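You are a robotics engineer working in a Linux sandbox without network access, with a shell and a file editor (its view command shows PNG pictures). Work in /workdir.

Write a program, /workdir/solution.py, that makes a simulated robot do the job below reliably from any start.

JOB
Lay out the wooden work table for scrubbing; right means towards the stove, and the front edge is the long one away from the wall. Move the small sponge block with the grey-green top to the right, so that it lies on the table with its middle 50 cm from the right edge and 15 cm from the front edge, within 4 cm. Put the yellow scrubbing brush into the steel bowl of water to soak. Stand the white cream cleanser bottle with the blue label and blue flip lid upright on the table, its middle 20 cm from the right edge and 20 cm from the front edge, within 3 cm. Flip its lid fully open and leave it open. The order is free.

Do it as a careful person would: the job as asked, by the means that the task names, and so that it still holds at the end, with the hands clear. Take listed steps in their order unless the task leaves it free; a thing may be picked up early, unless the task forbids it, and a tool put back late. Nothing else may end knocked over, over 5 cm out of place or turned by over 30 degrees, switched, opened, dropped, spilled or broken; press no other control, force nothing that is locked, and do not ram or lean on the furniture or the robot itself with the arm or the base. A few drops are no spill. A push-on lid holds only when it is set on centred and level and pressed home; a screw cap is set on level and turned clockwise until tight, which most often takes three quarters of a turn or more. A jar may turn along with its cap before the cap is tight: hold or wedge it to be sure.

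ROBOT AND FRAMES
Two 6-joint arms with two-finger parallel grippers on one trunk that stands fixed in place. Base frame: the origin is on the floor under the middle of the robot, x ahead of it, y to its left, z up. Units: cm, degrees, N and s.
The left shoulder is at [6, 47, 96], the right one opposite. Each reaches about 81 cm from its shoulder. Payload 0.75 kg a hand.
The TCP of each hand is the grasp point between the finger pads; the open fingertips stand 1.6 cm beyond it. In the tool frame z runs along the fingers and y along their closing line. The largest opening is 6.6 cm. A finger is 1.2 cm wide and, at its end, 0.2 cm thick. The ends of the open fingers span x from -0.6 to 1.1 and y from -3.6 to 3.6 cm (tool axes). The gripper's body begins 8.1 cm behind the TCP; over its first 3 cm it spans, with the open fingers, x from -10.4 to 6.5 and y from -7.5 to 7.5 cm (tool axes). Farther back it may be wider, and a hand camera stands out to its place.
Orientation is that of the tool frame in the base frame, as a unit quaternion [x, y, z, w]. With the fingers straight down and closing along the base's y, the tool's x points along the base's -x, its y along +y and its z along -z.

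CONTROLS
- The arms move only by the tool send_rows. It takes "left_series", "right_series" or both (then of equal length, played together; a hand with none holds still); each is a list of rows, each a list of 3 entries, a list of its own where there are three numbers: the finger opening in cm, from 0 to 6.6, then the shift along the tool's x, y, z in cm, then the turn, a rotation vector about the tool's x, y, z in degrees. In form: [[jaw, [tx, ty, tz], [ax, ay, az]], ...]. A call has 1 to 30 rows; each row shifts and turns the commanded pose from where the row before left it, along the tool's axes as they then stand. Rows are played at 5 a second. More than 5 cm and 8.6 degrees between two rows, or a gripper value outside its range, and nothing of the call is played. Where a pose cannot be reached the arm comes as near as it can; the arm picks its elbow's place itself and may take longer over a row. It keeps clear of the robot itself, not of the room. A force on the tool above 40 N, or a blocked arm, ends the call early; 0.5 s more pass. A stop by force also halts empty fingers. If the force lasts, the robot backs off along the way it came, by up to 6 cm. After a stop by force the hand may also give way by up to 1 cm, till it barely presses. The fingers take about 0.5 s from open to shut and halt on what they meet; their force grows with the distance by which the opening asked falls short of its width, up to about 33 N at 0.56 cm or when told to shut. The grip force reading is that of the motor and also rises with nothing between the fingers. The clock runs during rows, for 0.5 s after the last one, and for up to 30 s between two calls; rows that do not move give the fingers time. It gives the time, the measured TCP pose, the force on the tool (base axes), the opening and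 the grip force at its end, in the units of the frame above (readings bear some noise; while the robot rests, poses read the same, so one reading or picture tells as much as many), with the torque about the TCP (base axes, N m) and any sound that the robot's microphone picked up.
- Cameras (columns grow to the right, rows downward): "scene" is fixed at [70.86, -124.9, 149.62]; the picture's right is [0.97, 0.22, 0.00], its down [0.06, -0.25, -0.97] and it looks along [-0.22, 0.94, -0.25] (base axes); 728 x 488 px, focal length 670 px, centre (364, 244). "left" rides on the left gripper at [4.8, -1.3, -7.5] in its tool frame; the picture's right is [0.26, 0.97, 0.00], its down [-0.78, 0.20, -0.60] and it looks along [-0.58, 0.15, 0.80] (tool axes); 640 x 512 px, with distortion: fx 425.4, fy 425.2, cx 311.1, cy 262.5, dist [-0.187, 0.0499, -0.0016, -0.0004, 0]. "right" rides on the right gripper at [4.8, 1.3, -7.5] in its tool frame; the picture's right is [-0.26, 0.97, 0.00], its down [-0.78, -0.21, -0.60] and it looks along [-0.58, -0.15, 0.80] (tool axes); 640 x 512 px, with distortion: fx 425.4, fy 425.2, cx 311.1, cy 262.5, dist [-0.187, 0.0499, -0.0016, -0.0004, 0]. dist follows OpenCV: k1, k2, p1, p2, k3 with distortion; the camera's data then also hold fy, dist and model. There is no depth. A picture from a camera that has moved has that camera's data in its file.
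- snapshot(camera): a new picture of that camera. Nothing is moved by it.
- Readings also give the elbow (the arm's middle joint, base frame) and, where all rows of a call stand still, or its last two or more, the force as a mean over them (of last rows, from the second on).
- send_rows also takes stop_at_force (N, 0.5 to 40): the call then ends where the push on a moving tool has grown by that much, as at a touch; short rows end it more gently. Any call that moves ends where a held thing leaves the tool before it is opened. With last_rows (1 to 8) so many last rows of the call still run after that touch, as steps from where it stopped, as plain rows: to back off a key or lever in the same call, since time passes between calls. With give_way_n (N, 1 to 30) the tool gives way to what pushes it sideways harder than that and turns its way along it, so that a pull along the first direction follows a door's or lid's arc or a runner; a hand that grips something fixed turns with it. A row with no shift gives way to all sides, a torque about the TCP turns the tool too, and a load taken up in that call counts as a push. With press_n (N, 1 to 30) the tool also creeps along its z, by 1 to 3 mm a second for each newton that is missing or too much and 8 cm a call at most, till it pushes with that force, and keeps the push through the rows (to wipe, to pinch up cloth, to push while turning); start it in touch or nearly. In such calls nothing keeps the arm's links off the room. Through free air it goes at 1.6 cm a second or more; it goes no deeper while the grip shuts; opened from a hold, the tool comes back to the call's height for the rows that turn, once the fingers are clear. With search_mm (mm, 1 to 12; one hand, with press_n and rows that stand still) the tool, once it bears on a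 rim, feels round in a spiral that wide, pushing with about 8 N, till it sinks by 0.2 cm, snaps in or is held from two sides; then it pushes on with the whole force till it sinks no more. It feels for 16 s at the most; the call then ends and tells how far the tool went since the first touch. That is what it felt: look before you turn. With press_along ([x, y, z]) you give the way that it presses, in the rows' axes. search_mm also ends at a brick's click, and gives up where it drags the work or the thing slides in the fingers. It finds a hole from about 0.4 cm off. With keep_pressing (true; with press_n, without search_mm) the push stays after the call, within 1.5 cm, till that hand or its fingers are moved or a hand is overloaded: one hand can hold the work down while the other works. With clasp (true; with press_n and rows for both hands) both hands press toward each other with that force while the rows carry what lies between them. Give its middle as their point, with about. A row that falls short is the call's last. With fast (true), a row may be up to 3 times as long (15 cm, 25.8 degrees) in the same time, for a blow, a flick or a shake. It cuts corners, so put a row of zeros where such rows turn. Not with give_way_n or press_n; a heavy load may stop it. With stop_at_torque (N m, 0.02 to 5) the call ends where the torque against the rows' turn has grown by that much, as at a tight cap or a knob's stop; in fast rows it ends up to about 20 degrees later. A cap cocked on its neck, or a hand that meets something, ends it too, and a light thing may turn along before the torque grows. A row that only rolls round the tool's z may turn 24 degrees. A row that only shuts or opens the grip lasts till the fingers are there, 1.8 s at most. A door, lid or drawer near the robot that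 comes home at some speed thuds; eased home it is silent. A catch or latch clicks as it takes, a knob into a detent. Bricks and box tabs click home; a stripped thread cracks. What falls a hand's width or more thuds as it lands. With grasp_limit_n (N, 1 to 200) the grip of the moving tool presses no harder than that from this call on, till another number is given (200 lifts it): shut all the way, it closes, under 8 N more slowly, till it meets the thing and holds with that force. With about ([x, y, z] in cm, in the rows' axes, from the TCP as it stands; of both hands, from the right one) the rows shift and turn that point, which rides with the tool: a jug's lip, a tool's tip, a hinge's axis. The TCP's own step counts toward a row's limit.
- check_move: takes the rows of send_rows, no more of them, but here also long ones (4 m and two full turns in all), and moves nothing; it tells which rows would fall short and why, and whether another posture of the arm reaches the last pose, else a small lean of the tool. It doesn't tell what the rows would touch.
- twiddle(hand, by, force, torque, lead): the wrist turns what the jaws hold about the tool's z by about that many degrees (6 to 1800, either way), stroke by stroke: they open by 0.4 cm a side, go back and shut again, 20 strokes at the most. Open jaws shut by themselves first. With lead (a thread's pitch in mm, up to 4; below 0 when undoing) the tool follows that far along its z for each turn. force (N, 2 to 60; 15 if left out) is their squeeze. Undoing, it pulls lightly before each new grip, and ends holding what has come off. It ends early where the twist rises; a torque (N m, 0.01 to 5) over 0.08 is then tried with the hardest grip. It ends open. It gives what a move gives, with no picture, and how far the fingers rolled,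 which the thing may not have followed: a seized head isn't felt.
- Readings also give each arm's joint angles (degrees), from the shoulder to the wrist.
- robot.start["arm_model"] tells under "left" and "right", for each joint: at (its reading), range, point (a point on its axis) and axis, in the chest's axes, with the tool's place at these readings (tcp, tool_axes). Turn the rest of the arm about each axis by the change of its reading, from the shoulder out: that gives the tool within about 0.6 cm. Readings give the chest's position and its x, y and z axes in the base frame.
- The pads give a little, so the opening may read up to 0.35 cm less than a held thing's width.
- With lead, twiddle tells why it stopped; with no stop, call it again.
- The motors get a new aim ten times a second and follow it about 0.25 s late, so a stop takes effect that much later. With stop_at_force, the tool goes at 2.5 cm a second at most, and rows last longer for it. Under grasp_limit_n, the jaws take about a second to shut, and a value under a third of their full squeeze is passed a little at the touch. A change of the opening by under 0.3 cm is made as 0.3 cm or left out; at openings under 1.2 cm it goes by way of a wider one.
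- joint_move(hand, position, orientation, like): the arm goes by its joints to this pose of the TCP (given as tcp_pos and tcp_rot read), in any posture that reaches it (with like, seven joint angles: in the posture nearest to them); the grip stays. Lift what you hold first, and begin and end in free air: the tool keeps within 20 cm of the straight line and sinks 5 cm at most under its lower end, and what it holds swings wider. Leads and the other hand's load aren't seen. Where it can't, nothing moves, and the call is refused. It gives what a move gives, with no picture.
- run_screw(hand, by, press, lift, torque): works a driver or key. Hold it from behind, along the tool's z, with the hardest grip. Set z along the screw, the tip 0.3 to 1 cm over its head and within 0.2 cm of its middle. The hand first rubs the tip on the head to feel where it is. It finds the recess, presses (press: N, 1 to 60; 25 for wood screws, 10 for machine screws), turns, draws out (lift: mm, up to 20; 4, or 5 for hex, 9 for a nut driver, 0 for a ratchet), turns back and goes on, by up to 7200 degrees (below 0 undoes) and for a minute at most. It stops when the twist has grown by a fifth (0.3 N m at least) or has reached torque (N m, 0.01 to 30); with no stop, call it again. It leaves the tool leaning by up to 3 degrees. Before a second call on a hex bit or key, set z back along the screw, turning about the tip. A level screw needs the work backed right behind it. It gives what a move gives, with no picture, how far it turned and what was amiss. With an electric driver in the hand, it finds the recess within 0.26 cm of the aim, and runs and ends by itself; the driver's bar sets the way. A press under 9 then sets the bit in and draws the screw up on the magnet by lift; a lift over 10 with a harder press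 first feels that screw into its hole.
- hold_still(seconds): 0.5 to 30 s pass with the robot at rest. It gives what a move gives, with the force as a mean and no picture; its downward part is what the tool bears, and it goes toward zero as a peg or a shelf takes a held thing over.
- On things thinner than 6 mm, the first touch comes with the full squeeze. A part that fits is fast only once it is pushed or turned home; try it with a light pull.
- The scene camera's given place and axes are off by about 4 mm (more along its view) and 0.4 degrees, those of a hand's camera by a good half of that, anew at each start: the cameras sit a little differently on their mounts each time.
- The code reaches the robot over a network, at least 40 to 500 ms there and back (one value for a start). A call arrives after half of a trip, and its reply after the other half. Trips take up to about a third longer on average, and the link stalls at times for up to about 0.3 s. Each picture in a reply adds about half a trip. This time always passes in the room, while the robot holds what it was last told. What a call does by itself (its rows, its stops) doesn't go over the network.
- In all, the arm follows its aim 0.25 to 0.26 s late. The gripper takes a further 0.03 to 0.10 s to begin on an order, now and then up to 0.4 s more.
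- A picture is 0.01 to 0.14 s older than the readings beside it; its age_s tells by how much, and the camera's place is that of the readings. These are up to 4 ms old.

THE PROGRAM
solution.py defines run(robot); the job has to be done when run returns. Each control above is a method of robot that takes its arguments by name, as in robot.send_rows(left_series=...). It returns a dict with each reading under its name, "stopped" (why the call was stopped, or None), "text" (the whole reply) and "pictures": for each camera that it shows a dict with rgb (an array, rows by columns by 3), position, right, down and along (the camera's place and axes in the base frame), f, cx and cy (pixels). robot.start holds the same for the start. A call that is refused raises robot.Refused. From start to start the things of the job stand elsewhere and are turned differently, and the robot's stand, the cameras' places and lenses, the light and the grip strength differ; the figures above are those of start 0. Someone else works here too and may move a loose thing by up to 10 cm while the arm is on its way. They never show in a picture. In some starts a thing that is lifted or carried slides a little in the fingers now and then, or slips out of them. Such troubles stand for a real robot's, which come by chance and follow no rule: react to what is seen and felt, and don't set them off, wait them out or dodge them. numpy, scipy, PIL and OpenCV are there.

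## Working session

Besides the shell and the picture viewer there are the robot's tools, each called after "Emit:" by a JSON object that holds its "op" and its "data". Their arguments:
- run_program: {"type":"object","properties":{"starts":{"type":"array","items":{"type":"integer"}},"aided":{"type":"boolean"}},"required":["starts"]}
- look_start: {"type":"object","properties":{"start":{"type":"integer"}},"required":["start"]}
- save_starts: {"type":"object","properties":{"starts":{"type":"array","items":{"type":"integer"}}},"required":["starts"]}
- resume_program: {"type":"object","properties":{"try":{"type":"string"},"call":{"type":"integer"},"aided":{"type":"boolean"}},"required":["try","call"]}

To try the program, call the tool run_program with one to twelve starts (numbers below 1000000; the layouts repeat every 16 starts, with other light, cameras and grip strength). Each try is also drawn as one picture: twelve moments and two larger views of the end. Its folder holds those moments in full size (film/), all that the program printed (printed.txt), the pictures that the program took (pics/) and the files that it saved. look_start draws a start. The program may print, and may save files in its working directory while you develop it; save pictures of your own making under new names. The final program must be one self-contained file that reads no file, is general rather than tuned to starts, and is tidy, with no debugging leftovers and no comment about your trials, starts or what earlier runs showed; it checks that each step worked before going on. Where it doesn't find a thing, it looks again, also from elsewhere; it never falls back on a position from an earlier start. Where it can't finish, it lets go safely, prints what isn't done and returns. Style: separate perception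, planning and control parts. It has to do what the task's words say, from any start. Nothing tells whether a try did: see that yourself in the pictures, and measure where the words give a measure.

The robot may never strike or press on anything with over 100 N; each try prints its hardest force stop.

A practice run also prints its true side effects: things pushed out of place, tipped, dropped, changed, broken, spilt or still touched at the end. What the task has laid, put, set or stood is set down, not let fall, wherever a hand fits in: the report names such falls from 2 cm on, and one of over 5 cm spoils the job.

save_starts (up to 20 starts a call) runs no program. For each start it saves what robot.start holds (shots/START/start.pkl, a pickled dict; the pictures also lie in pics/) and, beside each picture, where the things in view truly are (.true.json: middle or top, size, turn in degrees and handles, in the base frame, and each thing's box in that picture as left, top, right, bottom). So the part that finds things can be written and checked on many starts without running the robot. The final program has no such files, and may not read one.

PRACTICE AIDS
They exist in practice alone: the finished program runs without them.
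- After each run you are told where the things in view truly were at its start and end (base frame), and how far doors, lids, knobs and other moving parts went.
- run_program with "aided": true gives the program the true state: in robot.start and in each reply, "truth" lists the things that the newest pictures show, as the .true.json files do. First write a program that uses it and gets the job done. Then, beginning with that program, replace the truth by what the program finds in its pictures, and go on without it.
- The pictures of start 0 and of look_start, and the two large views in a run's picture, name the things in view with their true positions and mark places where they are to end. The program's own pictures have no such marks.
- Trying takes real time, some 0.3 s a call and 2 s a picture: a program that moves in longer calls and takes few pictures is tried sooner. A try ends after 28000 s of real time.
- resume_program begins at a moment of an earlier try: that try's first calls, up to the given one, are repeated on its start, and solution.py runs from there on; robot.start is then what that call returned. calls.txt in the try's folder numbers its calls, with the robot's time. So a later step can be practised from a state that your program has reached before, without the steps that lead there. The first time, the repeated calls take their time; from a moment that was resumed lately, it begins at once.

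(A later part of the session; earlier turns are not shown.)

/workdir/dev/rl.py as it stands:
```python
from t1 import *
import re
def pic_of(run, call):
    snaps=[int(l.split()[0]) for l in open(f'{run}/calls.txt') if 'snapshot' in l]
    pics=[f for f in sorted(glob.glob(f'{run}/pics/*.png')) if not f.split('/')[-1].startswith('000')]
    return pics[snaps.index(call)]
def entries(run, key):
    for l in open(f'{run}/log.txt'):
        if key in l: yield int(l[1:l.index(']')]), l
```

View /workdir/pics/a.png

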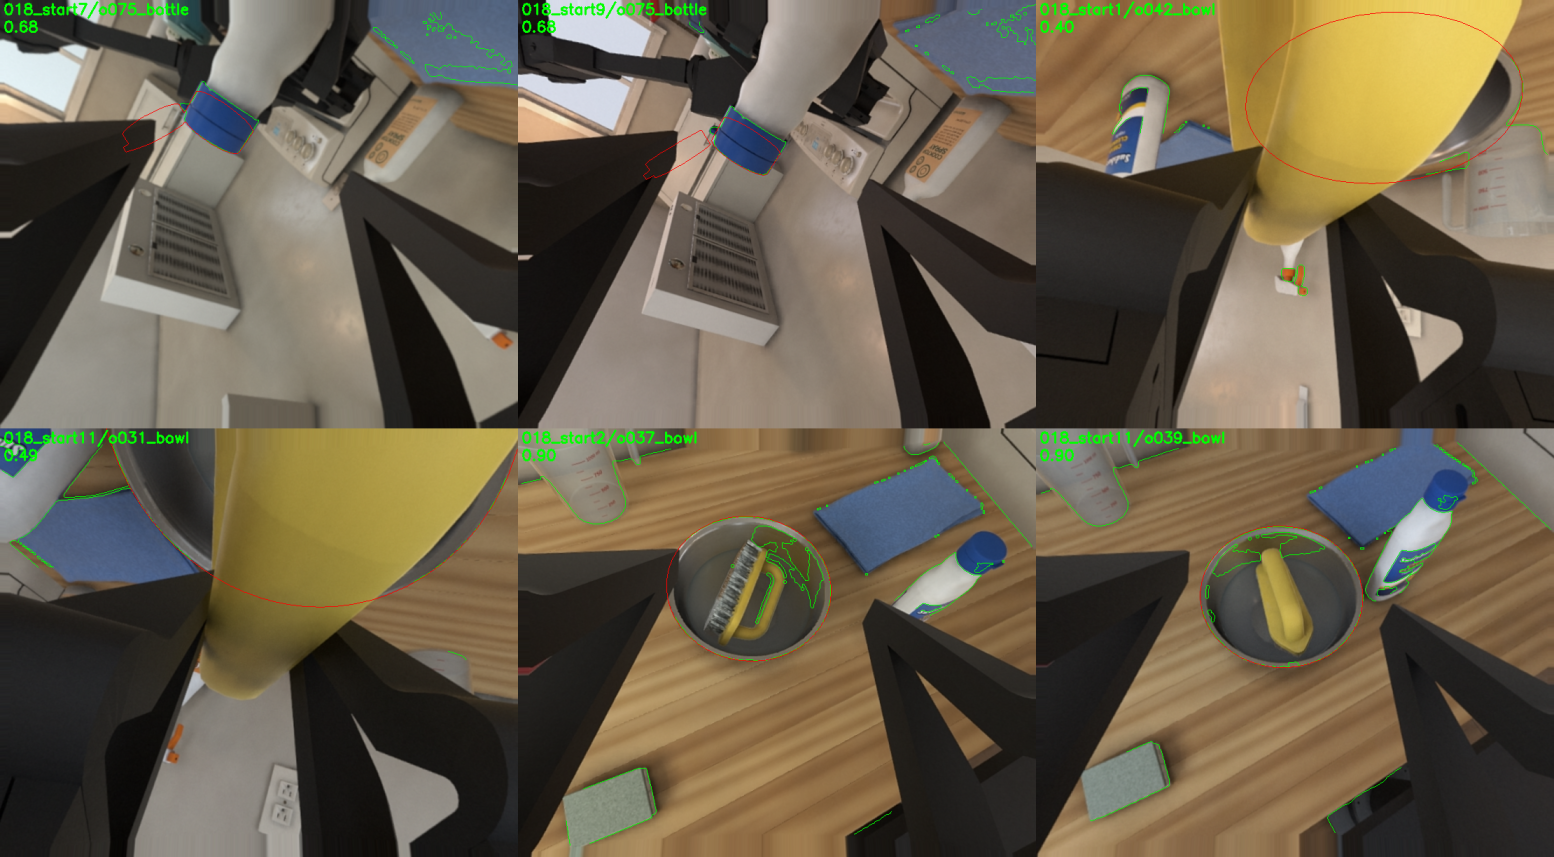

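View /workdir/runs/018_start11/film.png

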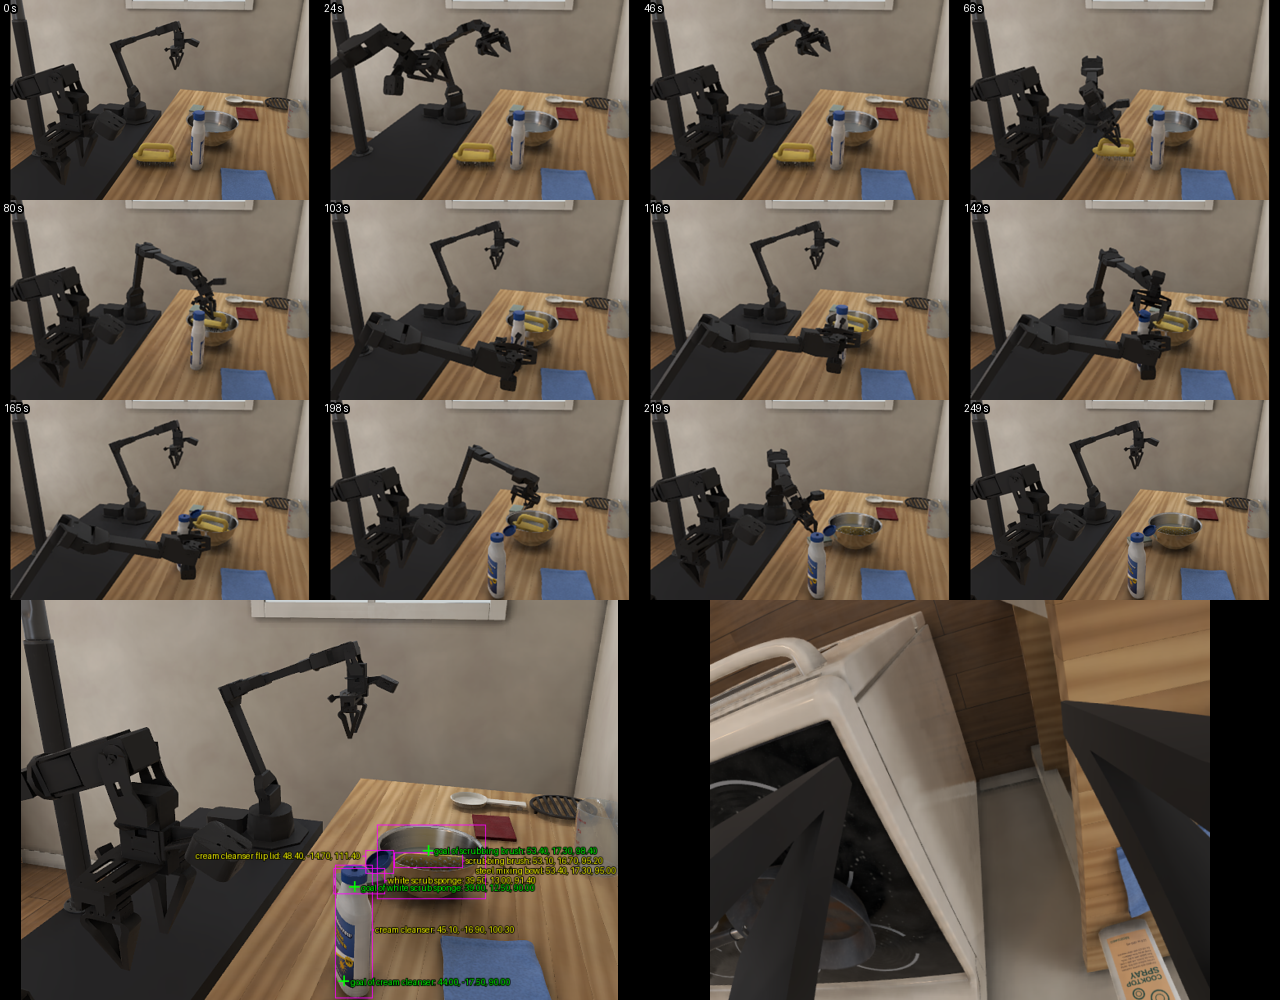

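```bash
cd /workdir/dev; cat t11.py; grep -B8 "TROUBLE the cap" ../runs/018_start7/log.txt ../runs/018_start9/log.txt | cut -c1-200
```

```text
from rl import *
rng=np.random.default_rng(0)
for run in ('../runs/011_start0','../runs/015_start0','../runs/015_start3'):
    for call,l in list(entries(run,'read_cap')):
        m=re.search(r'true \[(.*?)\] (\S+) tilt (\S+) lid (\S+)',l); c=eval(m[1]); yaw=float(m[2])+90
        if call in (180,184,198): continue
        v=mkview(pic_of(run,call),np.array([0.26,-0.42,4.85]),align=False); v.doubt=2.5; out=''; t=time.time()
        for k in range(3):
            g=on_table(c[0]+rng.normal(-0.8,0.8),c[1]+rng.normal(0,0.8),yaw+rng.normal(0,4)+180*(k==2))
            s,a=read_cap(v,g); out+=f'| {s.score:.2f} {a:3d} h{heading_of(s.pose[:,0]):4.0f} {apply(s.pose,[0,0,20])}'
        print(call,m[4],out,f'{(time.time()-t)/3:.1f}s')
../runs/018_start7/log.txt-[67] == carry_bottle
../runs/018_start7/log.txt-[67] pivot_before_sweep 0 (0.2s)
../runs/018_start7/log.txt-[68]     right rest [ 50.7  -0.2 101.3]  q [41. 67. 86. 58.] w 4.47
../runs/018_start7/log.txt-[73]     right rest [ 44.   -2.9 101.2]  q [41. 66. 78. 80.] w 4.47
../runs/018_start7/log.txt-[73] == flip_lid
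../runs/018_start7/log.txt-[73] route left to [ 43.4   6.2 110.3] n28 gap 4.5 zmax 116 (0.0s)
../runs/018_start7/log.txt-[74] == lid_is_open
../runs/018_start7/log.txt-[75] read_cap bottle 0.68 [43.5 -2.  90.4] h-159 t5 115 skew [-4.7  1.8 -1.5] true [44.8, -3.3, 100.3] -68.0 tilt 1 lid -0.0
../runs/018_start7/log.txt:[75] TROUBLE the cap is not in sight
--
../runs/018_start9/log.txt-[67] == carry_bottle
../runs/018_start9/log.txt-[67] pivot_before_sweep 0 (0.3s)
../runs/018_start9/log.txt-[68]     right rest [ 46.5  -0.9 102.3]  q [34. 78. 91. 60.] w 4.45
../runs/018_start9/log.txt-[73]     right rest [ 44.5  -3.1 102.3]  q [34. 78. 85. 70.] w 4.45
../runs/018_start9/log.txt-[73] == flip_lid
../runs/018_start9/log.txt-[73] route left to [ 43.9   5.9 110.3] n29 gap 4.5 zmax 116 (0.0s)
../runs/018_start9/log.txt-[74] == lid_is_open
../runs/018_start9/log.txt-[75] read_cap bottle 0.68 [44.7 -2.9 90.4] h-170 t2 120 skew [-1.6  0.9  0. ] true [44.9, -3.6, 100.3] -81.0 tilt 1 lid -0.0
../runs/018_start9/log.txt:[75] TROUBLE the cap is not in sight
```

```bash
cd /workdir/dev; wc -l src/*; cat src/a_geometry.py src/b_perception.py
```

```text
  194 src/a_geometry.py
  336 src/b_perception.py
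  222 src/c_planning.py
  144 src/d_control.py
  401 src/e_job.py
 1297 total
"""Lay out the work table for scrubbing: brush into the bowl, cleanser stood open, sponge moved.

The parts, in order: geometry and shapes, perception, planning, control, and the job itself.
Lengths are in cm and angles in degrees; a pose is a 4 x 4 matrix in the robot's base frame.
"""
import itertools
from contextlib import suppress
from dataclasses import dataclass

import cv2
import numpy as np
from scipy.optimize import least_squares
from scipy.spatial import ConvexHull, cKDTree
from scipy.spatial.transform import Rotation

# ======================================================================================
# Geometry and shapes
# ======================================================================================

TABLE_HEIGHT = 90.0
FULL_OPENING = 6.6
UP = np.array([0.0, 0.0, 1.0])


def turn(x=0.0, y=0.0, z=0.0):
    """The rotation matrix of a rotation vector."""
    return cv2.Rodrigues(np.radians([x, y, z]))[0]


def rotation_vector(rotation):
    return Rotation.from_matrix(rotation).as_rotvec(degrees=True)


def frame(position=(0, 0, 0), rotation=np.eye(3)):
    pose = np.eye(4)
    pose[:3, :3], pose[:3, 3] = rotation, position
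    return pose


def apply(pose, points):
    return np.asarray(points, float) @ pose[:3, :3].T + pose[:3, 3]


def shifted(pose, shift):
    return frame(pose[:3, 3] + shift, pose[:3, :3])


def swivel(centre, angle):
    """A turn about the upright through a point."""
    return frame(centre, turn(z=angle)) @ frame(-np.asarray(centre))


def facing(heading, pitch, roll=0.0):
    """Tool axes for fingers that point along a heading, pitched down from level and rolled."""
    return turn(z=heading) @ turn(y=90 + pitch) @ turn(z=roll)


def heading_of(vector):
    return np.degrees(np.arctan2(vector[1], vector[0]))


def wrapped(angles):
    return (angles + 180) % 360 - 180


def tilt_of(pose):
    return np.degrees(np.arccos(np.clip(pose[2, 2], -1, 1)))


def apart(pose, other):
    """The level distance between two poses."""
    return np.linalg.norm((pose - other)[:2, 3])


def on_table(x, y, heading=0.0):
    return frame([x, y, TABLE_HEIGHT], turn(z=heading))


def between(start, end, share):
    twist = rotation_vector(end[:3, :3] @ start[:3, :3].T)
    return frame(start[:3, 3] + share * (end - start)[:3, 3], turn(*(share * twist)) @ start[:3, :3])


def separation(start, end):
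    """The distance and the angle between two poses."""
    return np.linalg.norm((end - start)[:3, 3]), np.linalg.norm(rotation_vector(end[:3, :3] @ start[:3, :3].T))


def line(start, end):
    """Poses along a straight line, about 1 cm apart, both ends included."""
    distance, angle = separation(start, end)
    return [between(start, end, share) for share in np.linspace(0, 1, int(max(distance, angle / 3)) + 2)]


def box(xs, ys, zs):
    return np.array(list(itertools.product(xs, ys, zs)), float)


def oval(z, rx, ry, power=2.0, count=32):
    """Points round a level superellipse."""
    angles = np.arange(count) * 2 * np.pi / count
    unit = np.c_[np.cos(angles), np.sin(angles)]
    return np.c_[np.sign(unit) * np.abs(unit) ** (2 / power) * [rx, ry], np.full(count, z)]


def loft(sections):
    """The convex parts between neighbouring cross-sections."""
    return [np.r_[a, b] for a, b in zip(sections, sections[1:])]


def skin(parts, spacing=1.0):
    """Points spread over the surfaces of convex parts."""
    points = []
    for part in parts:
        for corners in part[ConvexHull(part).simplices]:
            count = int(np.ptp(corners, axis=0).max() / spacing * 1.5) + 1
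            weights = [(i, j, count - i - j) for i in range(count + 1) for j in range(count + 1 - i)]
            points.append(np.array(weights) @ corners / count)
    points = np.concatenate(points)
    return points[np.unique(np.round(points / spacing), axis=0, return_index=True)[1]]


def finger_parts(opening):
    finger = np.r_[box((-0.5, 0.9), (0, 0.25), [1.6]), box((-0.9, 2.2), (0, 3.8), [-4.0, -6.5])]
    return [(finger + [0, opening / 2, 0]) * [1, sign, 1] for sign in (1, -1)]


GRIPPER_PARTS = [box((-3, 3.5), (-7.5, 7.5), (-11.1, -7.5)),  # the rail of the fingers
                 box((3, 6.5), (-3, 3), (-11, -7)),  # the hand camera
                 box((-12, -3), (-2.8, 2.8), (-15, -9)),  # the bracket opposite
                 box((-3, 3), (-3, 3), (-22, -11))]  # the wrist


@dataclass(eq=False)
class Kind:
    """What a thing looks like, in a frame of its own that sits under its middle."""
    name: str
    layers: dict  # colour -> the convex parts that show it; the first colour is searched for
    spot: tuple  # height and radius of the patch of that first colour
    solid: np.ndarray  # surface points, to keep clear of
    headings: tuple  # headings to begin a fit from


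def _brush():
    outline = [(-8.15, 1.5), (-7.4, 2.3), (3.5, 3.15), (5.0, 2.9), (7.7, 0.9), (8.15, 0.2)]

    def slab(heights):
        return np.concatenate([box([x], (-y, y), heights) for x, y in outline])

    arch = [(-6.4, 3.6, -90, 0.9, 1.2), (-6.2, 6.2, -70, 0.95, 1.3), (-4.6, 7.3, -10, 1.05, 1.4),
            (2.6, 7.3, 10, 1.05, 1.4), (4.3, 6.2, 60, 0.95, 1.3), (5.3, 3.6, 90, 0.9, 1.2)]
    handle = loft([apply(frame([x, 0, z], turn(y=lean + 90)), oval(0, thick, wide, count=12))
                   for x, z, lean, thick, wide in arch])
    return Kind("brush", {"yellow": [slab((2.4, 3.6))] + handle}, (4.5, 4.5),
                skin([slab((0, 3.6))] + handle), tuple(range(0, 360, 20)))


def _sponge():
    return Kind("sponge", {"green": [box((-4.55, 4.55), (-2.9, 2.9), (2.25, 2.7))]}, (2.6, 3.2),
                skin([box((-4.55, 4.55), (-2.9, 2.9), (0, 2.7))]), tuple(range(0, 180, 15)))


RIM = oval(10, 10.9, 10.9, count=48)


def _bowl():
    heights = np.linspace(0, 10, 14)
    radii = np.interp(heights, [0, 1.5, 4, 8, 9.6, 10], [4.7, 6.5, 8.4, 10, 10.3, 11])
    shell = np.concatenate([oval(z, r, r, count=64) for z, r in zip(heights, radii)])
    return Kind("bowl", {"grey or yellow": [RIM]}, (10, 10), shell, (0,))


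# The bottle's x runs from the lid's thumb tab to its hinge.
HINGE = np.array([2.0, 0.0, 20.7])
COLLAR = np.r_[oval(19.1, 1.9, 1.9), oval(20.5, 1.9, 1.9)]
NECK = np.r_[oval(17.0, 2.2, 3.0), oval(19.2, 2.1, 2.1)]  # a little oversize
LID = [np.r_[oval(20.5, 1.9, 1.9), oval(21.4, 1.9, 1.9)], box((-2.35, -1.5), (-0.6, 0.6), (20.6, 20.9))]


def lid_parts(angle):
    return [(part - HINGE) @ turn(y=angle).T + HINGE for part in LID]


def bottle_kind(lid_angle):
    body = [np.r_[oval(0.1, 2.0, 3.7, 2.5), oval(0.7, 2.3, 4.0, 2.5), oval(14.8, 2.3, 4.0, 2.5),
                  oval(16.0, 2.15, 3.6, 2.4), oval(19.0, 1.7, 1.7)]]
    cap = [COLLAR] + lid_parts(lid_angle)
    return Kind("bottle", {"blue": cap, "not wood": body + cap}, (20.5, 2.2), skin(body + cap),
                tuple(range(0, 360, 30)))


BRUSH, SPONGE, BOWL, BOTTLE = _brush(), _sponge(), _bowl(), bottle_kind(0)


# ======================================================================================
# Perception
# ======================================================================================

SEARCH_AREA = ((15.0, 90.0), (-55.0, 75.0))  # the x and y that the hands can work in
MAP_STEP = 0.4


def grown(mask, pixels):
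    return cv2.dilate(mask.astype(np.uint8), np.ones((2 * pixels + 1,) * 2, np.uint8)) > 0


def shrunk(mask, pixels):
    return ~grown(~mask, pixels)


def border(mask):
    """The columns and rows of a mask's rim."""
    inner = cv2.erode(mask.astype(np.uint8), cv2.getStructuringElement(cv2.MORPH_CROSS, (3, 3))) > 0
    return np.argwhere(mask & ~inner)[:, ::-1]


class View:
    """One picture, straightened to a pinhole camera and sorted into colours.

    A hand's camera is turned by some degrees from where it is read, about the TCP. `skew` holds
    the part of that turn that has been measured, and `doubt` the size of what is left of it.
    """

    def __init__(self, picture, tint=None, tool=None, opening=FULL_OPENING):
        self.read_origin = np.array(picture["position"], float)
        self.read_axes = np.array([picture["right"], picture["down"], picture["along"]], float)
        self.pivot = self.read_origin if tool is None else tool[:3, 3]
        self.doubt = 0.4 if tool is None else 3.5
        self.set_skew(np.eye(3))
        self._straighten(picture)
        self.masks = {}
        if tool is not None:
            self.hide([apply(tool, part) for part in finger_parts(opening)])
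        self._sort_colours(tint)

    def _straighten(self, picture):
        rgb = np.asarray(picture["rgb"])
        height, width = rgb.shape[:2]
        pad = 50 if "dist" in picture else 0
        self.focal, self.centre = picture["f"], np.array([picture["cx"], picture["cy"]]) + pad
        lens = np.array([[self.focal, 0, picture["cx"]], [0, picture.get("fy", self.focal), picture["cy"]], [0, 0, 1]])
        pinhole = np.array([[self.focal, 0, self.centre[0]], [0, self.focal, self.centre[1]], [0, 0, 1]])
        cols, rows = cv2.initUndistortRectifyMap(lens, np.array(picture.get("dist", np.zeros(5)), float), None,
                                                 pinhole, (width + 2 * pad, height + 2 * pad), cv2.CV_32FC1)
        self.rgb = cv2.remap(rgb, cols, rows, cv2.INTER_LINEAR, borderMode=cv2.BORDER_REPLICATE)
        self.hidden = (cols < 1) | (rows < 1) | (cols > width - 2) | (rows > height - 2)

    def _sort_colours(self, tint):
        """Colours are judged against the table's own tint, which takes out the cast of light and camera."""
        logs = np.log(cv2.GaussianBlur(self.rgb.astype(np.float32), (0, 0), 0.9) + 3)
        red, blue, light = logs[..., 0] - logs[..., 1], logs[..., 2] - logs[..., 1], logs[..., 1]
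        self.levels = self.on_level(np.dstack(np.meshgrid(*map(np.arange, red.shape[::-1]))), TABLE_HEIGHT)
        woody = (self.rgb.max(2) > 80) & (np.abs(red - 0.27) < 0.19) & (np.abs(blue + 0.45) < 0.2)
        woody &= in_search_area(self.levels) & ~self.hidden
        self.tint = np.array([0.26, -0.42, 4.85]) if tint is None else tint
        if woody.sum() > 20000:
            self.tint = np.median(np.c_[red[woody], blue[woody], light[woody]], axis=0)
        red, cool, light = red - self.tint[0], blue - self.tint[1], light - self.tint[2]
        green, lit = -(red + 0.72 * cool), logs.max(2) > np.log(45)
        warmth = np.exp(red + light) - 0.5 * np.exp(cool + light)  # the floor is wood too, but duller
        table = warmth > 0.76 * (np.percentile(warmth[woody], 80) if woody.any() else 0.5)
        yellow = (green > 0.17) & (cool < -0.08) & lit
        colours = {"yellow": yellow,
                   "green": (green > 0.05) & (cool > 0.15) & (cool < 0.45) & lit,
                   "blue": (cool > 0.62) & lit,
                   "grey or yellow": (cool > 0.17) & (cool < 0.55) | (green > 0.17),
                   "not wood": (cool > 0.18) | (green > 0.17),
                   "table": table & (np.abs(cool) < 0.2) & (np.abs(green) < 0.12)}
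        self.masks = {name: grown(shrunk(grown(mask, 1), 2), 1) & ~self.hidden for name, mask in colours.items()}

    def hide(self, parts, colour=None):
        """Leave out what lies behind these parts, or behind anything of a colour."""
        self.hidden = self.hidden | grown(self.draw(parts) | self.masks.get(colour, False), 11)
        self.masks = {name: mask & ~self.hidden for name, mask in self.masks.items()}

    def set_skew(self, skew):
        self.skew = skew
        self.axes = self.read_axes @ skew.T
        self.origin = self.pivot + skew @ (self.read_origin - self.pivot)

    def project(self, points):
        local = (points - self.origin) @ self.axes.T
        return self.centre + self.focal * local[..., :2] / np.maximum(local[..., 2:], 0.5)

    def rays(self, pixels):
        slopes = (np.asarray(pixels, float) - self.centre) / self.focal
        return np.concatenate([slopes, np.ones_like(slopes[..., :1])], axis=-1) @ self.axes

    def on_level(self, pixels, height):
        rays = self.rays(pixels)
        return self.origin + rays * ((height - self.origin[2]) / np.minimum(rays[..., 2:], -1e-3))

    def pixels_per_cm(self, point):
        return self.focal / max((point - self.origin) @ self.axes[2], 4.0)

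    def draw(self, parts):
        canvas = np.zeros(self.hidden.shape, np.uint8)
        for part in parts:
            corners = (8 * self.project(part)).clip(-4e4, 4e4).astype(np.int32)
            cv2.fillConvexPoly(canvas, cv2.convexHull(corners), 1, shift=3)
        return canvas > 0

    def edges(self, colour):
        """The rim of a colour, but for where it only runs into something that hides it."""
        points = border(self.masks[colour])
        return points[~grown(self.hidden, 2)[points[:, 1], points[:, 0]]].astype(float)

    def sample(self, colour, points):
        """At each point in space: 1 where the colour shows, 0 where it doesn't, and whether it is in sight."""
        cols, rows = np.moveaxis(self.project(points).astype(np.float32), -1, 0)
        shows, sight = (cv2.remap(mask.astype(np.float32), cols, rows, cv2.INTER_LINEAR)
                        for mask in (self.masks[colour], ~self.hidden))
        ahead = (points - self.origin) @ self.axes[2] > 1
        return shows * ahead, sight * ahead

    def _streaks(self):
        """For each streak of the table's grain, the normal of the plane through it and the camera."""
        wood = shrunk(self.masks["table"], 7) & in_search_area(self.levels)
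        shade = cv2.GaussianBlur(self.rgb[..., 1].astype(np.float32), (0, 0), 1.2)
        across, down = cv2.Sobel(shade, -1, 1, 0), cv2.Sobel(shade, -1, 0, 1)
        rows, cols = 6 * np.argwhere(wood[::6, ::6]).T
        a, b, c = (cv2.GaussianBlur(product * wood, (0, 0), 5)[rows, cols]
                   for product in (across * across, across * down, down * down))
        clear = np.hypot(2 * b, a - c) > 0.8 * (a + c) + 1e-6
        pixels, angles = np.c_[cols, rows][clear], 0.5 * np.arctan2(2 * b, a - c)[clear]
        normals = np.cross(self.rays(pixels), self.rays(pixels + np.c_[-np.sin(angles), np.cos(angles)]))
        return normals / np.linalg.norm(normals, axis=1, keepdims=True)

    def grain(self):
        """The level direction that the table's grain runs in."""
        normals = self._streaks()
        directions = np.array([turn(z=heading)[:, 0] for heading in np.arange(45, 135, 0.1)])
        return directions[(softened(np.degrees(normals @ directions.T) / 1.5) ** 2).sum(0).argmin()]

    def align_with_grain(self, grain, stiff_axis):
        """Measure the skew from the table's grain, whose true direction is known.

        The grain says nothing of turns about itself; there it helps that the arm errs little about
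        the axis of its shoulder and elbow.
        """
        normals = self._streaks()
        if len(normals) < 500:
            return

        def misfit(skew):
            slant = np.degrees(normals @ turn(*skew).T @ grain)
            return np.r_[softened(slant / 1.5) * np.sqrt(60 / len(slant)), skew / 3.5, skew @ stiff_axis / 0.8]

        self.set_skew(turn(*least_squares(misfit, np.zeros(3)).x))
        self.doubt = 1.2


def in_search_area(points):
    (x0, x1), (y0, y1) = SEARCH_AREA
    return (points[..., 0] > x0) & (points[..., 0] < x1) & (points[..., 1] > y0) & (points[..., 1] < y1)


def softened(errors):
    """Residuals whose squares sum to a Cauchy loss, so that outliers count for little."""
    return np.sign(errors) * np.sqrt(np.log1p(errors ** 2))


def beyond_outline(view, parts, pixels):
    """How far each pixel lies outside the outline that convex parts have together (inside: below 0)."""
    distances = []
    for part in parts:
        corners = view.project(part)
        corners = corners[cv2.convexHull(corners.astype(np.float32), returnPoints=False)[:, 0]]
        sides = np.roll(corners, -1, axis=0) - corners
        normals = sides[:, ::-1] * [1, -1] / (np.linalg.norm(sides, axis=1, keepdims=True) + 1e-9)
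        distances.append((pixels @ normals.T - (corners * normals).sum(1)).max(1))
    return np.min(distances, axis=0) + 0.5


@dataclass
class Sighting:
    pose: np.ndarray
    score: float  # 0 to 1: how well the shape, at this pose, explains the picture
    skew: np.ndarray  # the view's skew, as refined by the fit


RESTING = (8.0, 8.0, 0.5, 0.3, 0.3, 60.0)  # how far a thing may be from a guess: x, y, z, and turns about them
NEAR = (1.5, 1.5, 0.5, 0.3, 0.3, 4.0)
CLOSE = (0.7, 0.7, 0.3, 0.3, 0.3, 2.0)


def match(view, layers, pose, covers=()):
    """How well coloured parts at a pose fill their colours and meet those colours' rims."""
    scores = []
    hidden = view.hidden | view.draw([apply(pose, part) for part in covers])
    for colour, parts in layers.items():
        parts = [apply(pose, part) for part in parts]
        whole = view.draw(parts)
        visible, rim, edges = whole & ~hidden, border(whole), view.edges(colour)
        rim = rim[~grown(hidden, 2)[rim[:, 1], rim[:, 0]]]
        if len(rim) < 25 or len(edges) == 0:
            continue
        scale = view.pixels_per_cm(parts[0].mean(0))
        met = cKDTree(edges).query(rim)[0] < 1.5 + 0.2 * scale
        in_sight = min(1.0, 3 * len(rim) / cv2.arcLength(cv2.convexHull(
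            view.project(np.concatenate(parts)).astype(np.float32)), True))
        scores.append(view.masks[colour][visible].mean() * met.mean() * in_sight)
    return float(np.mean(scores)) if scores else 0.0


def fit(view, layers, guess, freedom=RESTING, reach=3.0, covers=()):
    """Shift and turn a shape, and within its doubt the view, till its outline lies on the colours' rims.

    `covers` are parts of the same thing that stand in front of the coloured ones.
    """
    skew = view.skew
    middle = np.concatenate([part for parts in layers.values() for part in parts]).mean(0)
    anchor = apply(guess, middle)
    scale = view.pixels_per_cm(anchor)
    spreads = np.r_[freedom, [view.doubt] * 3]
    edges = {colour: view.edges(colour) for colour in layers}

    def pose_at(state):
        view.set_skew(turn(*state[6:]) @ skew)
        return frame(anchor + state[:3], turn(*state[3:6]) @ guess[:3, :3]) @ frame(-middle)

    def distances(state, parts, pixels):
        pose = pose_at(state)
        return beyond_outline(view, [apply(pose, part) for part in parts], pixels)

    state = np.zeros(9)
    for gate in (reach, reach / 2, 0.8, 0.45):
        near = {colour: pixels[np.abs(distances(state, layers[colour], pixels)) < gate * scale + 2]
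                for colour, pixels in edges.items() if len(pixels)}
        if covers:
            near = {colour: pixels[distances(state, covers, pixels) > 0] for colour, pixels in near.items()}
        near = {colour: pixels[::len(pixels) // 150 + 1] for colour, pixels in near.items() if len(pixels) > 15}
        if not near:
            break

        def misfit(state):
            errors = [distances(state, layers[colour], pixels) / (gate * scale / 5 + 0.5) for colour, pixels in near.items()]
            return np.concatenate([softened(error) * np.sqrt(60 / len(error)) for error in errors] + [state / spreads])

        state = least_squares(misfit, state, x_scale=np.minimum(spreads, [1] * 3 + [5] * 6), max_nfev=15).x
    pose = pose_at(state)
    sighting = Sighting(pose, match(view, layers, pose, covers), view.skew)
    view.set_skew(skew)
    return sighting


def map_grid(xs, ys, height):
    return np.dstack(np.meshgrid(np.arange(*xs, MAP_STEP), np.arange(*ys, MAP_STEP), height, indexing="ij"))


def patches(view, colour, height, radius, count=4):
    """The places, at a height over the table, where a round patch of a colour stands out most."""
    grid = map_grid(*SEARCH_AREA, TABLE_HEIGHT + height)
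    shows, sight = view.sample(colour, grid)

    def share(size):
        disc = cv2.getStructuringElement(cv2.MORPH_ELLIPSE, (2 * int(size / MAP_STEP) + 1,) * 2).astype(np.float32)
        return cv2.filter2D(shows, -1, disc) / np.maximum(cv2.filter2D(sight, -1, disc), 0.5 * disc.sum())

    strength = cv2.GaussianBlur(share(radius) - 0.8 * share(1.6 * radius), (0, 0), 2)
    found = []
    while len(found) < count and strength.max() > 0.08:
        found.append(grid[np.unravel_index(strength.argmax(), strength.shape)])
        strength[np.linalg.norm(grid - found[-1], axis=2) < 1.5 * radius + 2] = 0
    return found


def detect(view, kind, rest=np.eye(4)):
    """The best sighting of a thing anywhere in a view, lying on the table in a given way; or None."""
    colour, parts = next(iter(kind.layers.items()))
    guesses = []
    for spot in patches(view, colour, *kind.spot):
        poses = [on_table(*spot[:2], heading) @ rest for heading in kind.headings]
        filled = [view.masks[colour][view.draw([apply(pose, part) for part in parts])].sum() for pose in poses]
        guesses += [poses[i] for i in np.argsort(filled)[::-1][:2]]
    best = max((fit(view, kind.layers, guess) for guess in guesses), key=lambda s: s.score, default=None)
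    if best is None:
        return None
    if len(kind.headings) > 1:
        turned = [frame(best.pose[:3, 3], turn(z=angle) @ best.pose[:3, :3]) for angle in (60, 120, 180)]
        best = max([best] + [fit(view, kind.layers, guess) for guess in turned], key=lambda s: s.score)
    return best if in_search_area(best.pose[:3, 3]) else None


def find_corner(view, heading):
    """The table's front right corner, with x towards the wall and y along the front edge; or None."""
    level = on_table(0, 0, heading)
    grid = apply(level, map_grid((5, 60), (-75, 0), 0.0))
    shows, sight = view.sample("table", grid)
    lengths = []
    for axis in (0, 1):
        inside, outside = ([np.roll(layer, steps, axis) for layer in (shows, sight)] for steps in (-2, 2))
        step = (inside[0] - outside[0]) * (inside[1] * outside[1] > 0.99)
        step = cv2.GaussianBlur(step, (0, 0), 1.2)
        lengths.append(MAP_STEP * np.flip(np.cumsum(np.flip(step, 1 - axis), 1 - axis), 1 - axis))
    best = np.unravel_index((lengths[0] + lengths[1]).argmax(), shows.shape)
    return on_table(*grid[best][:2], heading) if min(lengths[0][best], lengths[1][best]) > 3 else None


def brush_in(view, bowl):
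    """Whether the brush shows inside the bowl's rim, and nowhere just outside of it."""
    inside, around = (view.draw([apply(bowl, oval(10, radius, radius))]) for radius in (11.5, 16))
    within, beyond = ((view.masks["yellow"] & area).sum() / inside.sum() for area in (inside, around & ~inside))
    return within > 0.05 and beyond < 0.3 * within


def read_cap(view, guess):
    """From a close side view: the bottle's sighting, with the hinge on its true side, and the lid's angle."""
    def overlap(sighting, angle):
        view.set_skew(sighting.skew)
        cap, neck, around = (view.draw([apply(sighting.pose, part) for part in parts]) for parts in
                             ([COLLAR] + lid_parts(angle), [NECK], [box((-7, 7), (-2, 2), (19, 26))]))
        view.set_skew(skew)
        counted, blue = around & ~neck & ~view.hidden, view.masks["blue"]
        return (cap & blue & counted).sum() / max(((cap | blue) & counted).sum(), 1)

    def fitted(pose, angle, reach):
        sighting = fit(view, {"blue": [COLLAR] + lid_parts(angle)}, pose, (2, 2, 1, 1.5, 1.5, 0.5), reach, [NECK])
        sighting.score = overlap(sighting, angle)
        return sighting, angle

    def refined(sighting, _):
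        return fitted(sighting.pose, max(range(0, 151, 5), key=lambda angle: overlap(sighting, angle)), 1.0)

    skew = view.skew
    tries = sorted((fitted(guess @ frame(rotation=turn(z=half)), angle, 3.0) for half in (0, 180)
                    for angle in (0, 18, 40, 70, 110, 150)), key=lambda result: -result[0].score)
    return max((refined(*refined(*result)) for result in tries[:3]), key=lambda result: result[0].score)
```

```bash
cd /workdir/dev; cat src/c_planning.py
```

```text
# ======================================================================================
# Planning
# ======================================================================================

SHOULDERS = {"left": np.array([6.0, 47.0, 96.0]), "right": np.array([6.0, -47.0, 96.0])}
UPPER_ARM, FOREARM, HAND, ELBOW_OFFSET = 30.594, 30.0, 20.0, 11.31
# Inside the joints' true ranges, and away from the stretched elbow and the stretched wrist.
JOINT_RANGES = np.array([(-110, 110), (-90, 67), (24, 165), (-168, 168), (10, 122), (-172, 172)], float)


def joints_for(side, pose):
    """The joint angles for a tool pose, with the elbow up and the wrist bent forward."""
    wrist = pose[:3, 3] - HAND * pose[:3, 2] - SHOULDERS[side]
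    heading, span = heading_of(wrist), np.linalg.norm(wrist)
    at_shoulder, at_elbow = np.degrees(np.arccos(np.clip(
        [(UPPER_ARM ** 2 + span ** 2 - FOREARM ** 2) / (2 * UPPER_ARM * span),
         (UPPER_ARM ** 2 + FOREARM ** 2 - span ** 2) / (2 * UPPER_ARM * FOREARM)], -1, 1)))
    shoulder = np.degrees(np.arccos(wrist[2] / span)) - at_shoulder - ELBOW_OFFSET
    elbow = 180 - at_elbow + ELBOW_OFFSET
    rest = facing(heading, shoulder + elbow - 90).T @ pose[:3, :3]
    return np.array([heading, shoulder, elbow, heading_of(rest[:, 2]), tilt_of(rest), heading_of(rest[2] * [-1, 1, 1])])


def pose_for(side, joints):
    forearm = facing(joints[0], joints[1] + joints[2] - 90)
    upper_arm = facing(joints[0], joints[1] + ELBOW_OFFSET - 90)
    tool = forearm @ turn(z=joints[3]) @ turn(y=joints[4]) @ turn(z=joints[5])
    return frame(SHOULDERS[side] + UPPER_ARM * upper_arm[:, 2] + FOREARM * forearm[:, 2] + HAND * tool[:, 2], tool)


def comfort(side, pose):
    """1 where every joint has room to spare at a pose, falling to 0 and below at the limit of reach."""
    joints = joints_for(side, pose)
    spare = np.minimum(joints - JOINT_RANGES[:, 0], JOINT_RANGES[:, 1] - joints)
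    off_axis = apart(pose @ frame([0, 0, -HAND]), frame(SHOULDERS[side]))
    return min(1.0, (spare / [20, 10, 45, 20, 15, 12]).min(), off_axis / 8 - 1)


def arc(side, start, end):
    """Poses along the way on which all joints turn evenly."""
    first, last = joints_for(side, start), joints_for(side, end)
    count = int(np.abs((last - first) / [1.5, 1.5, 2, 4, 3, 4]).max()) + 2
    return [pose_for(side, joints) for joints in np.linspace(first, last, count)]


AMPLE = 4.5  # more clearance than this is no gain
BODY_POINTS = skin(GRIPPER_PARTS, 2.0)
HAND_POINTS = np.r_[BODY_POINTS, skin(finger_parts(FULL_OPENING), 1.5)]


class Room:
    """The table and the known things on it."""

    def __init__(self, clouds):
        self.tree = cKDTree(np.concatenate([np.zeros((1, 3)), *clouds]))

    def clearance(self, poses, points):
        cloud = np.concatenate([apply(pose, points) for pose in poses])
        return min(self.tree.query(cloud, distance_upper_bound=AMPLE)[0].min(),
                   cloud[:, 2].min() - TABLE_HEIGHT + 2.0, AMPLE)

    def ease(self, side, poses):
        """0 to 1: how easily the hand takes up these poses."""
        spare = min(comfort(side, pose) for pose in poses)
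        return 0.0 if spare <= 0 else np.sqrt(spare) * np.clip((self.clearance(poses, HAND_POINTS) - 0.8) / 1.7, 0, 1)


def route(side, start, goal, room, points, straight=False):
    """A way between two poses: direct if that is clear, else drawn in towards the shoulder or raised."""
    def aside(pose, inward, rise):
        return shifted(pose, rise * UP - inward * turn(z=joints_for(side, pose)[0])[:, 0])

    def ways():
        if straight and min(comfort(side, pose) for pose in line(start, goal)) > 0:
            yield line(start, goal)
        for rise, inward in itertools.product((0, 6, 14, 24), (0, 8, 16)):
            stops = [start, aside(start, inward, rise), aside(goal, inward, rise), goal]
            if not (rise or inward) or min(comfort(side, pose) for pose in stops[1:3]) > 0.15:
                yield [pose for a, b in zip(stops, stops[1:]) for pose in arc(side, a, b)]

    wanted = room.clearance([start, goal], points) - 0.4
    best, best_gap = None, -np.inf
    for path in ways():
        gap = room.clearance(path[::2], points)
        if gap > best_gap + 0.3:
            best, best_gap = path, gap
        if best_gap >= wanted:
            break
    return best if best_gap >= min(wanted, 1.5) else None


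LOOKOUT = frame([7.5, 0, -12])  # from the grip to where the hand's camera has the thing well in view


def best_of(options):
    """The worthiest of some options, each (worth, grip, goal). One without worth is no option."""
    return max((option for option in options if option[0] > 0), key=lambda option: option[0], default=(0.0, None, None))


def grips_on(kind, rest, points, pitches, leans):
    """Grips that close across a thing's length, as tool poses in its own frame, each with its worth."""
    grips, tree = [], cKDTree(apply(rest, kind.solid))
    for point, heading, pitch, lean, roll in itertools.product(points, (0, 180), pitches, leans, (0, 180)):
        grip = frame(apply(rest, point), turn(x=lean) @ facing(heading, pitch, roll))
        body = apply(grip, BODY_POINTS)
        gap = tree.query(body)[0].min()
        if (roll == 0 or pitch < 90) and body[:, 2].min() > 3.5 and gap > 1.5:
            off_middle = np.linalg.norm(np.subtract(point, points[0]))
            worth = 1 - abs(lean) / 80 - (90 - pitch) / 250 - off_middle / 40 - roll / 600 - max(4 - gap, 0) / 6
            grips.append((worth, np.linalg.inv(rest) @ grip))
    return grips


def placings(side, grips, goals, rise, room):
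    """Each grip with the best of some goals for it to come down on from a height: (worth, grip, goal)."""
    def ease(tool):
        return room.ease(side, [tool, shifted(tool, rise * UP)])

    options = [best_of((grip_worth * goal_worth * ease(goal @ grip), grip, goal) for goal_worth, goal in goals)
               for grip_worth, grip in grips]
    return [option for option in options if option[0] > 0]


def best_pick(side, pose, options, room):
    """The best of some placings for taking a thing up from a pose, with no long roll between: (worth, grip, goal)."""
    return best_of((worth * room.ease(side, [pose @ grip, pose @ grip @ LOOKOUT]), grip, goal)
                   for worth, grip, goal in options
                   if abs(joints_for(side, pose @ grip)[5] - joints_for(side, goal @ grip)[5]) < 180)


def sidling(side, tool, room):
    """The way into a grip with little play. One finger comes down wide of the thing and nudges it, which
    leaves all the play to the other finger as the hand rights itself."""
    def way(sign):
        tip = frame([0, sign * FULL_OPENING / 2, 1.6])
        return [tool @ frame([0, sign * aside, -above]) @ tip @ frame(rotation=turn(x=sign * lean)) @ np.linalg.inv(tip)
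                for aside, above, lean in ((1.0, 3.0, 25), (1.0, 0.2, 25), (-1.2, 0.2, 25), (-2.0, 0.0, 0))]

    return max(way(1), way(-1), key=lambda poses: room.ease(side, poses))


def handover_spots(corner, rest, options, room):
    """Free places between the arms for the brush, each worth as much as the left hand's best pick from there."""
    spots = []
    for depth, y in itertools.product((9, 13, 17), (-10, -3, 4)):
        x = corner[0, 3] + depth
        for off in (0, -18, 18, 180, 162, 198):
            spot = on_table(x, y, heading_of([x, y] - SHOULDERS["left"][:2]) + off) @ rest
            if room.clearance([shifted(spot, 3 * UP)], BRUSH.solid) > 3.5:
                spots.append((best_pick("left", spot, options, room)[0], spot))
    return spots


def peeking(side, view, tool, above, bowl, room, points):
    """A pose near another from which a hand sees much of the bowl's rim, past all that hides its view now."""
    def worth(pose):
        in_sight = view.sample("table", apply(tool @ np.linalg.inv(pose) @ bowl, RIM[None]))[1].mean()
        feasible = comfort(side, pose) > 0.15 and room.clearance([pose], points) > 2
        return feasible * (1 + min(in_sight, 0.6) - np.dot(separation(above, pose), (0.003, 0.001)))

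    outward = turn(z=joints_for(side, above)[0])[:, 0]
    return max((frame(above[:3, 3] - back * outward + rise * UP, turn(z=swing) @ above[:3, :3])
                for back, rise, swing in itertools.product((0, 6, 12, 18), (2, 7, 12), range(-60, 61, 15))), key=worth)


def over_bowl(bowl):
    """A pose from which the left hand's camera has the whole bowl in view."""
    heading = heading_of(bowl[:3, 3] - SHOULDERS["left"])
    return on_table(*bowl[:2, 3], heading) @ frame([-17, 0, 36], facing(0, 35, -165))


# Under the full bottle's weight the shoulder's friction is too great for drawing the arm in.
# So the elbow alone lifts the bottle, and the arm's base and its wrist carry it.

def lifted(side, tool, height):
    joints = joints_for(side, tool)
    bent = pose_for(side, joints - [0, 0, np.degrees(height / FOREARM), 0, 0, 0])
    return shifted(tool, apply(bent, [0, 0, -HAND]) - apply(tool, [0, 0, -HAND]))


def sweep(side, tool, place):
    """The level path that takes the tool as near to a place as base and wrist can, and how near that is."""
    shoulder, wrist = SHOULDERS[side], apply(tool, [0, 0, -HAND])

    def arm_to(point):
        return (point - shoulder)[:2]

    def reach(angle):
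        return arm_to(apply(swivel(wrist, angle), tool[:3, 3]))

    def miss(angle):
        return abs(np.linalg.norm(reach(angle)) - np.linalg.norm(arm_to(place)))

    angles = [0.0] + [angle for step in (1, -1) for angle in itertools.takewhile(
        lambda angle: comfort(side, swivel(wrist, angle) @ tool) > 0, step * np.arange(1, 70))]
    at_wrist = min(angles, key=miss)
    at_base = heading_of(arm_to(place)) - heading_of(reach(at_wrist))
    return [swivel(shoulder, share * at_base) @ swivel(wrist, share * at_wrist) @ tool
            for share in np.linspace(0, 1, 30)], miss(at_wrist)


def pivot_before_sweep(side, tool, place):
    """How far to turn the tool on the spot so that a sweep gets it to a place."""
    angles = [0] + [angle for step in (4, -4) for angle in itertools.takewhile(
        lambda angle: comfort(side, swivel(tool[:3, 3], angle) @ tool) > 0.3, step * np.arange(1, 12))]
    return min(angles, key=lambda angle: sweep(side, swivel(tool[:3, 3], angle) @ tool, place)[1] + abs(angle) / 15)


# The way of one finger's upper edge through the flip, as (towards the hinge, above the table): it leans on the
# collar, rises under the tab till it is clear of the spout, and wipes the lid over against its stop.
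FLIP_RISE = ((-2.8, 19.85), (-1.0, 19.85), (-0.9, 22.9))
FLIP_WIPE = ((-0.9, 22.9), (0.6, 23.7), (2.2, 23.9), (4.6, 23.5), (4.9, 22.6))


def flip_pose(bottle, heading, across, height, back=0.0):
    """The open hand's pose for that edge. The hand is rolled, so that the edge leads and the rest trails."""
    leftward = turn(z=heading)[:, 1]
    finger = -np.sign(leftward @ bottle[:3, 0])
    edge = apply(bottle, [0, 0, 20]) - finger * across * leftward + (height - 20) * UP
    return frame(edge, facing(heading, 12, 15 * finger)) @ frame([0.6, -finger * FULL_OPENING / 2, -back])
```

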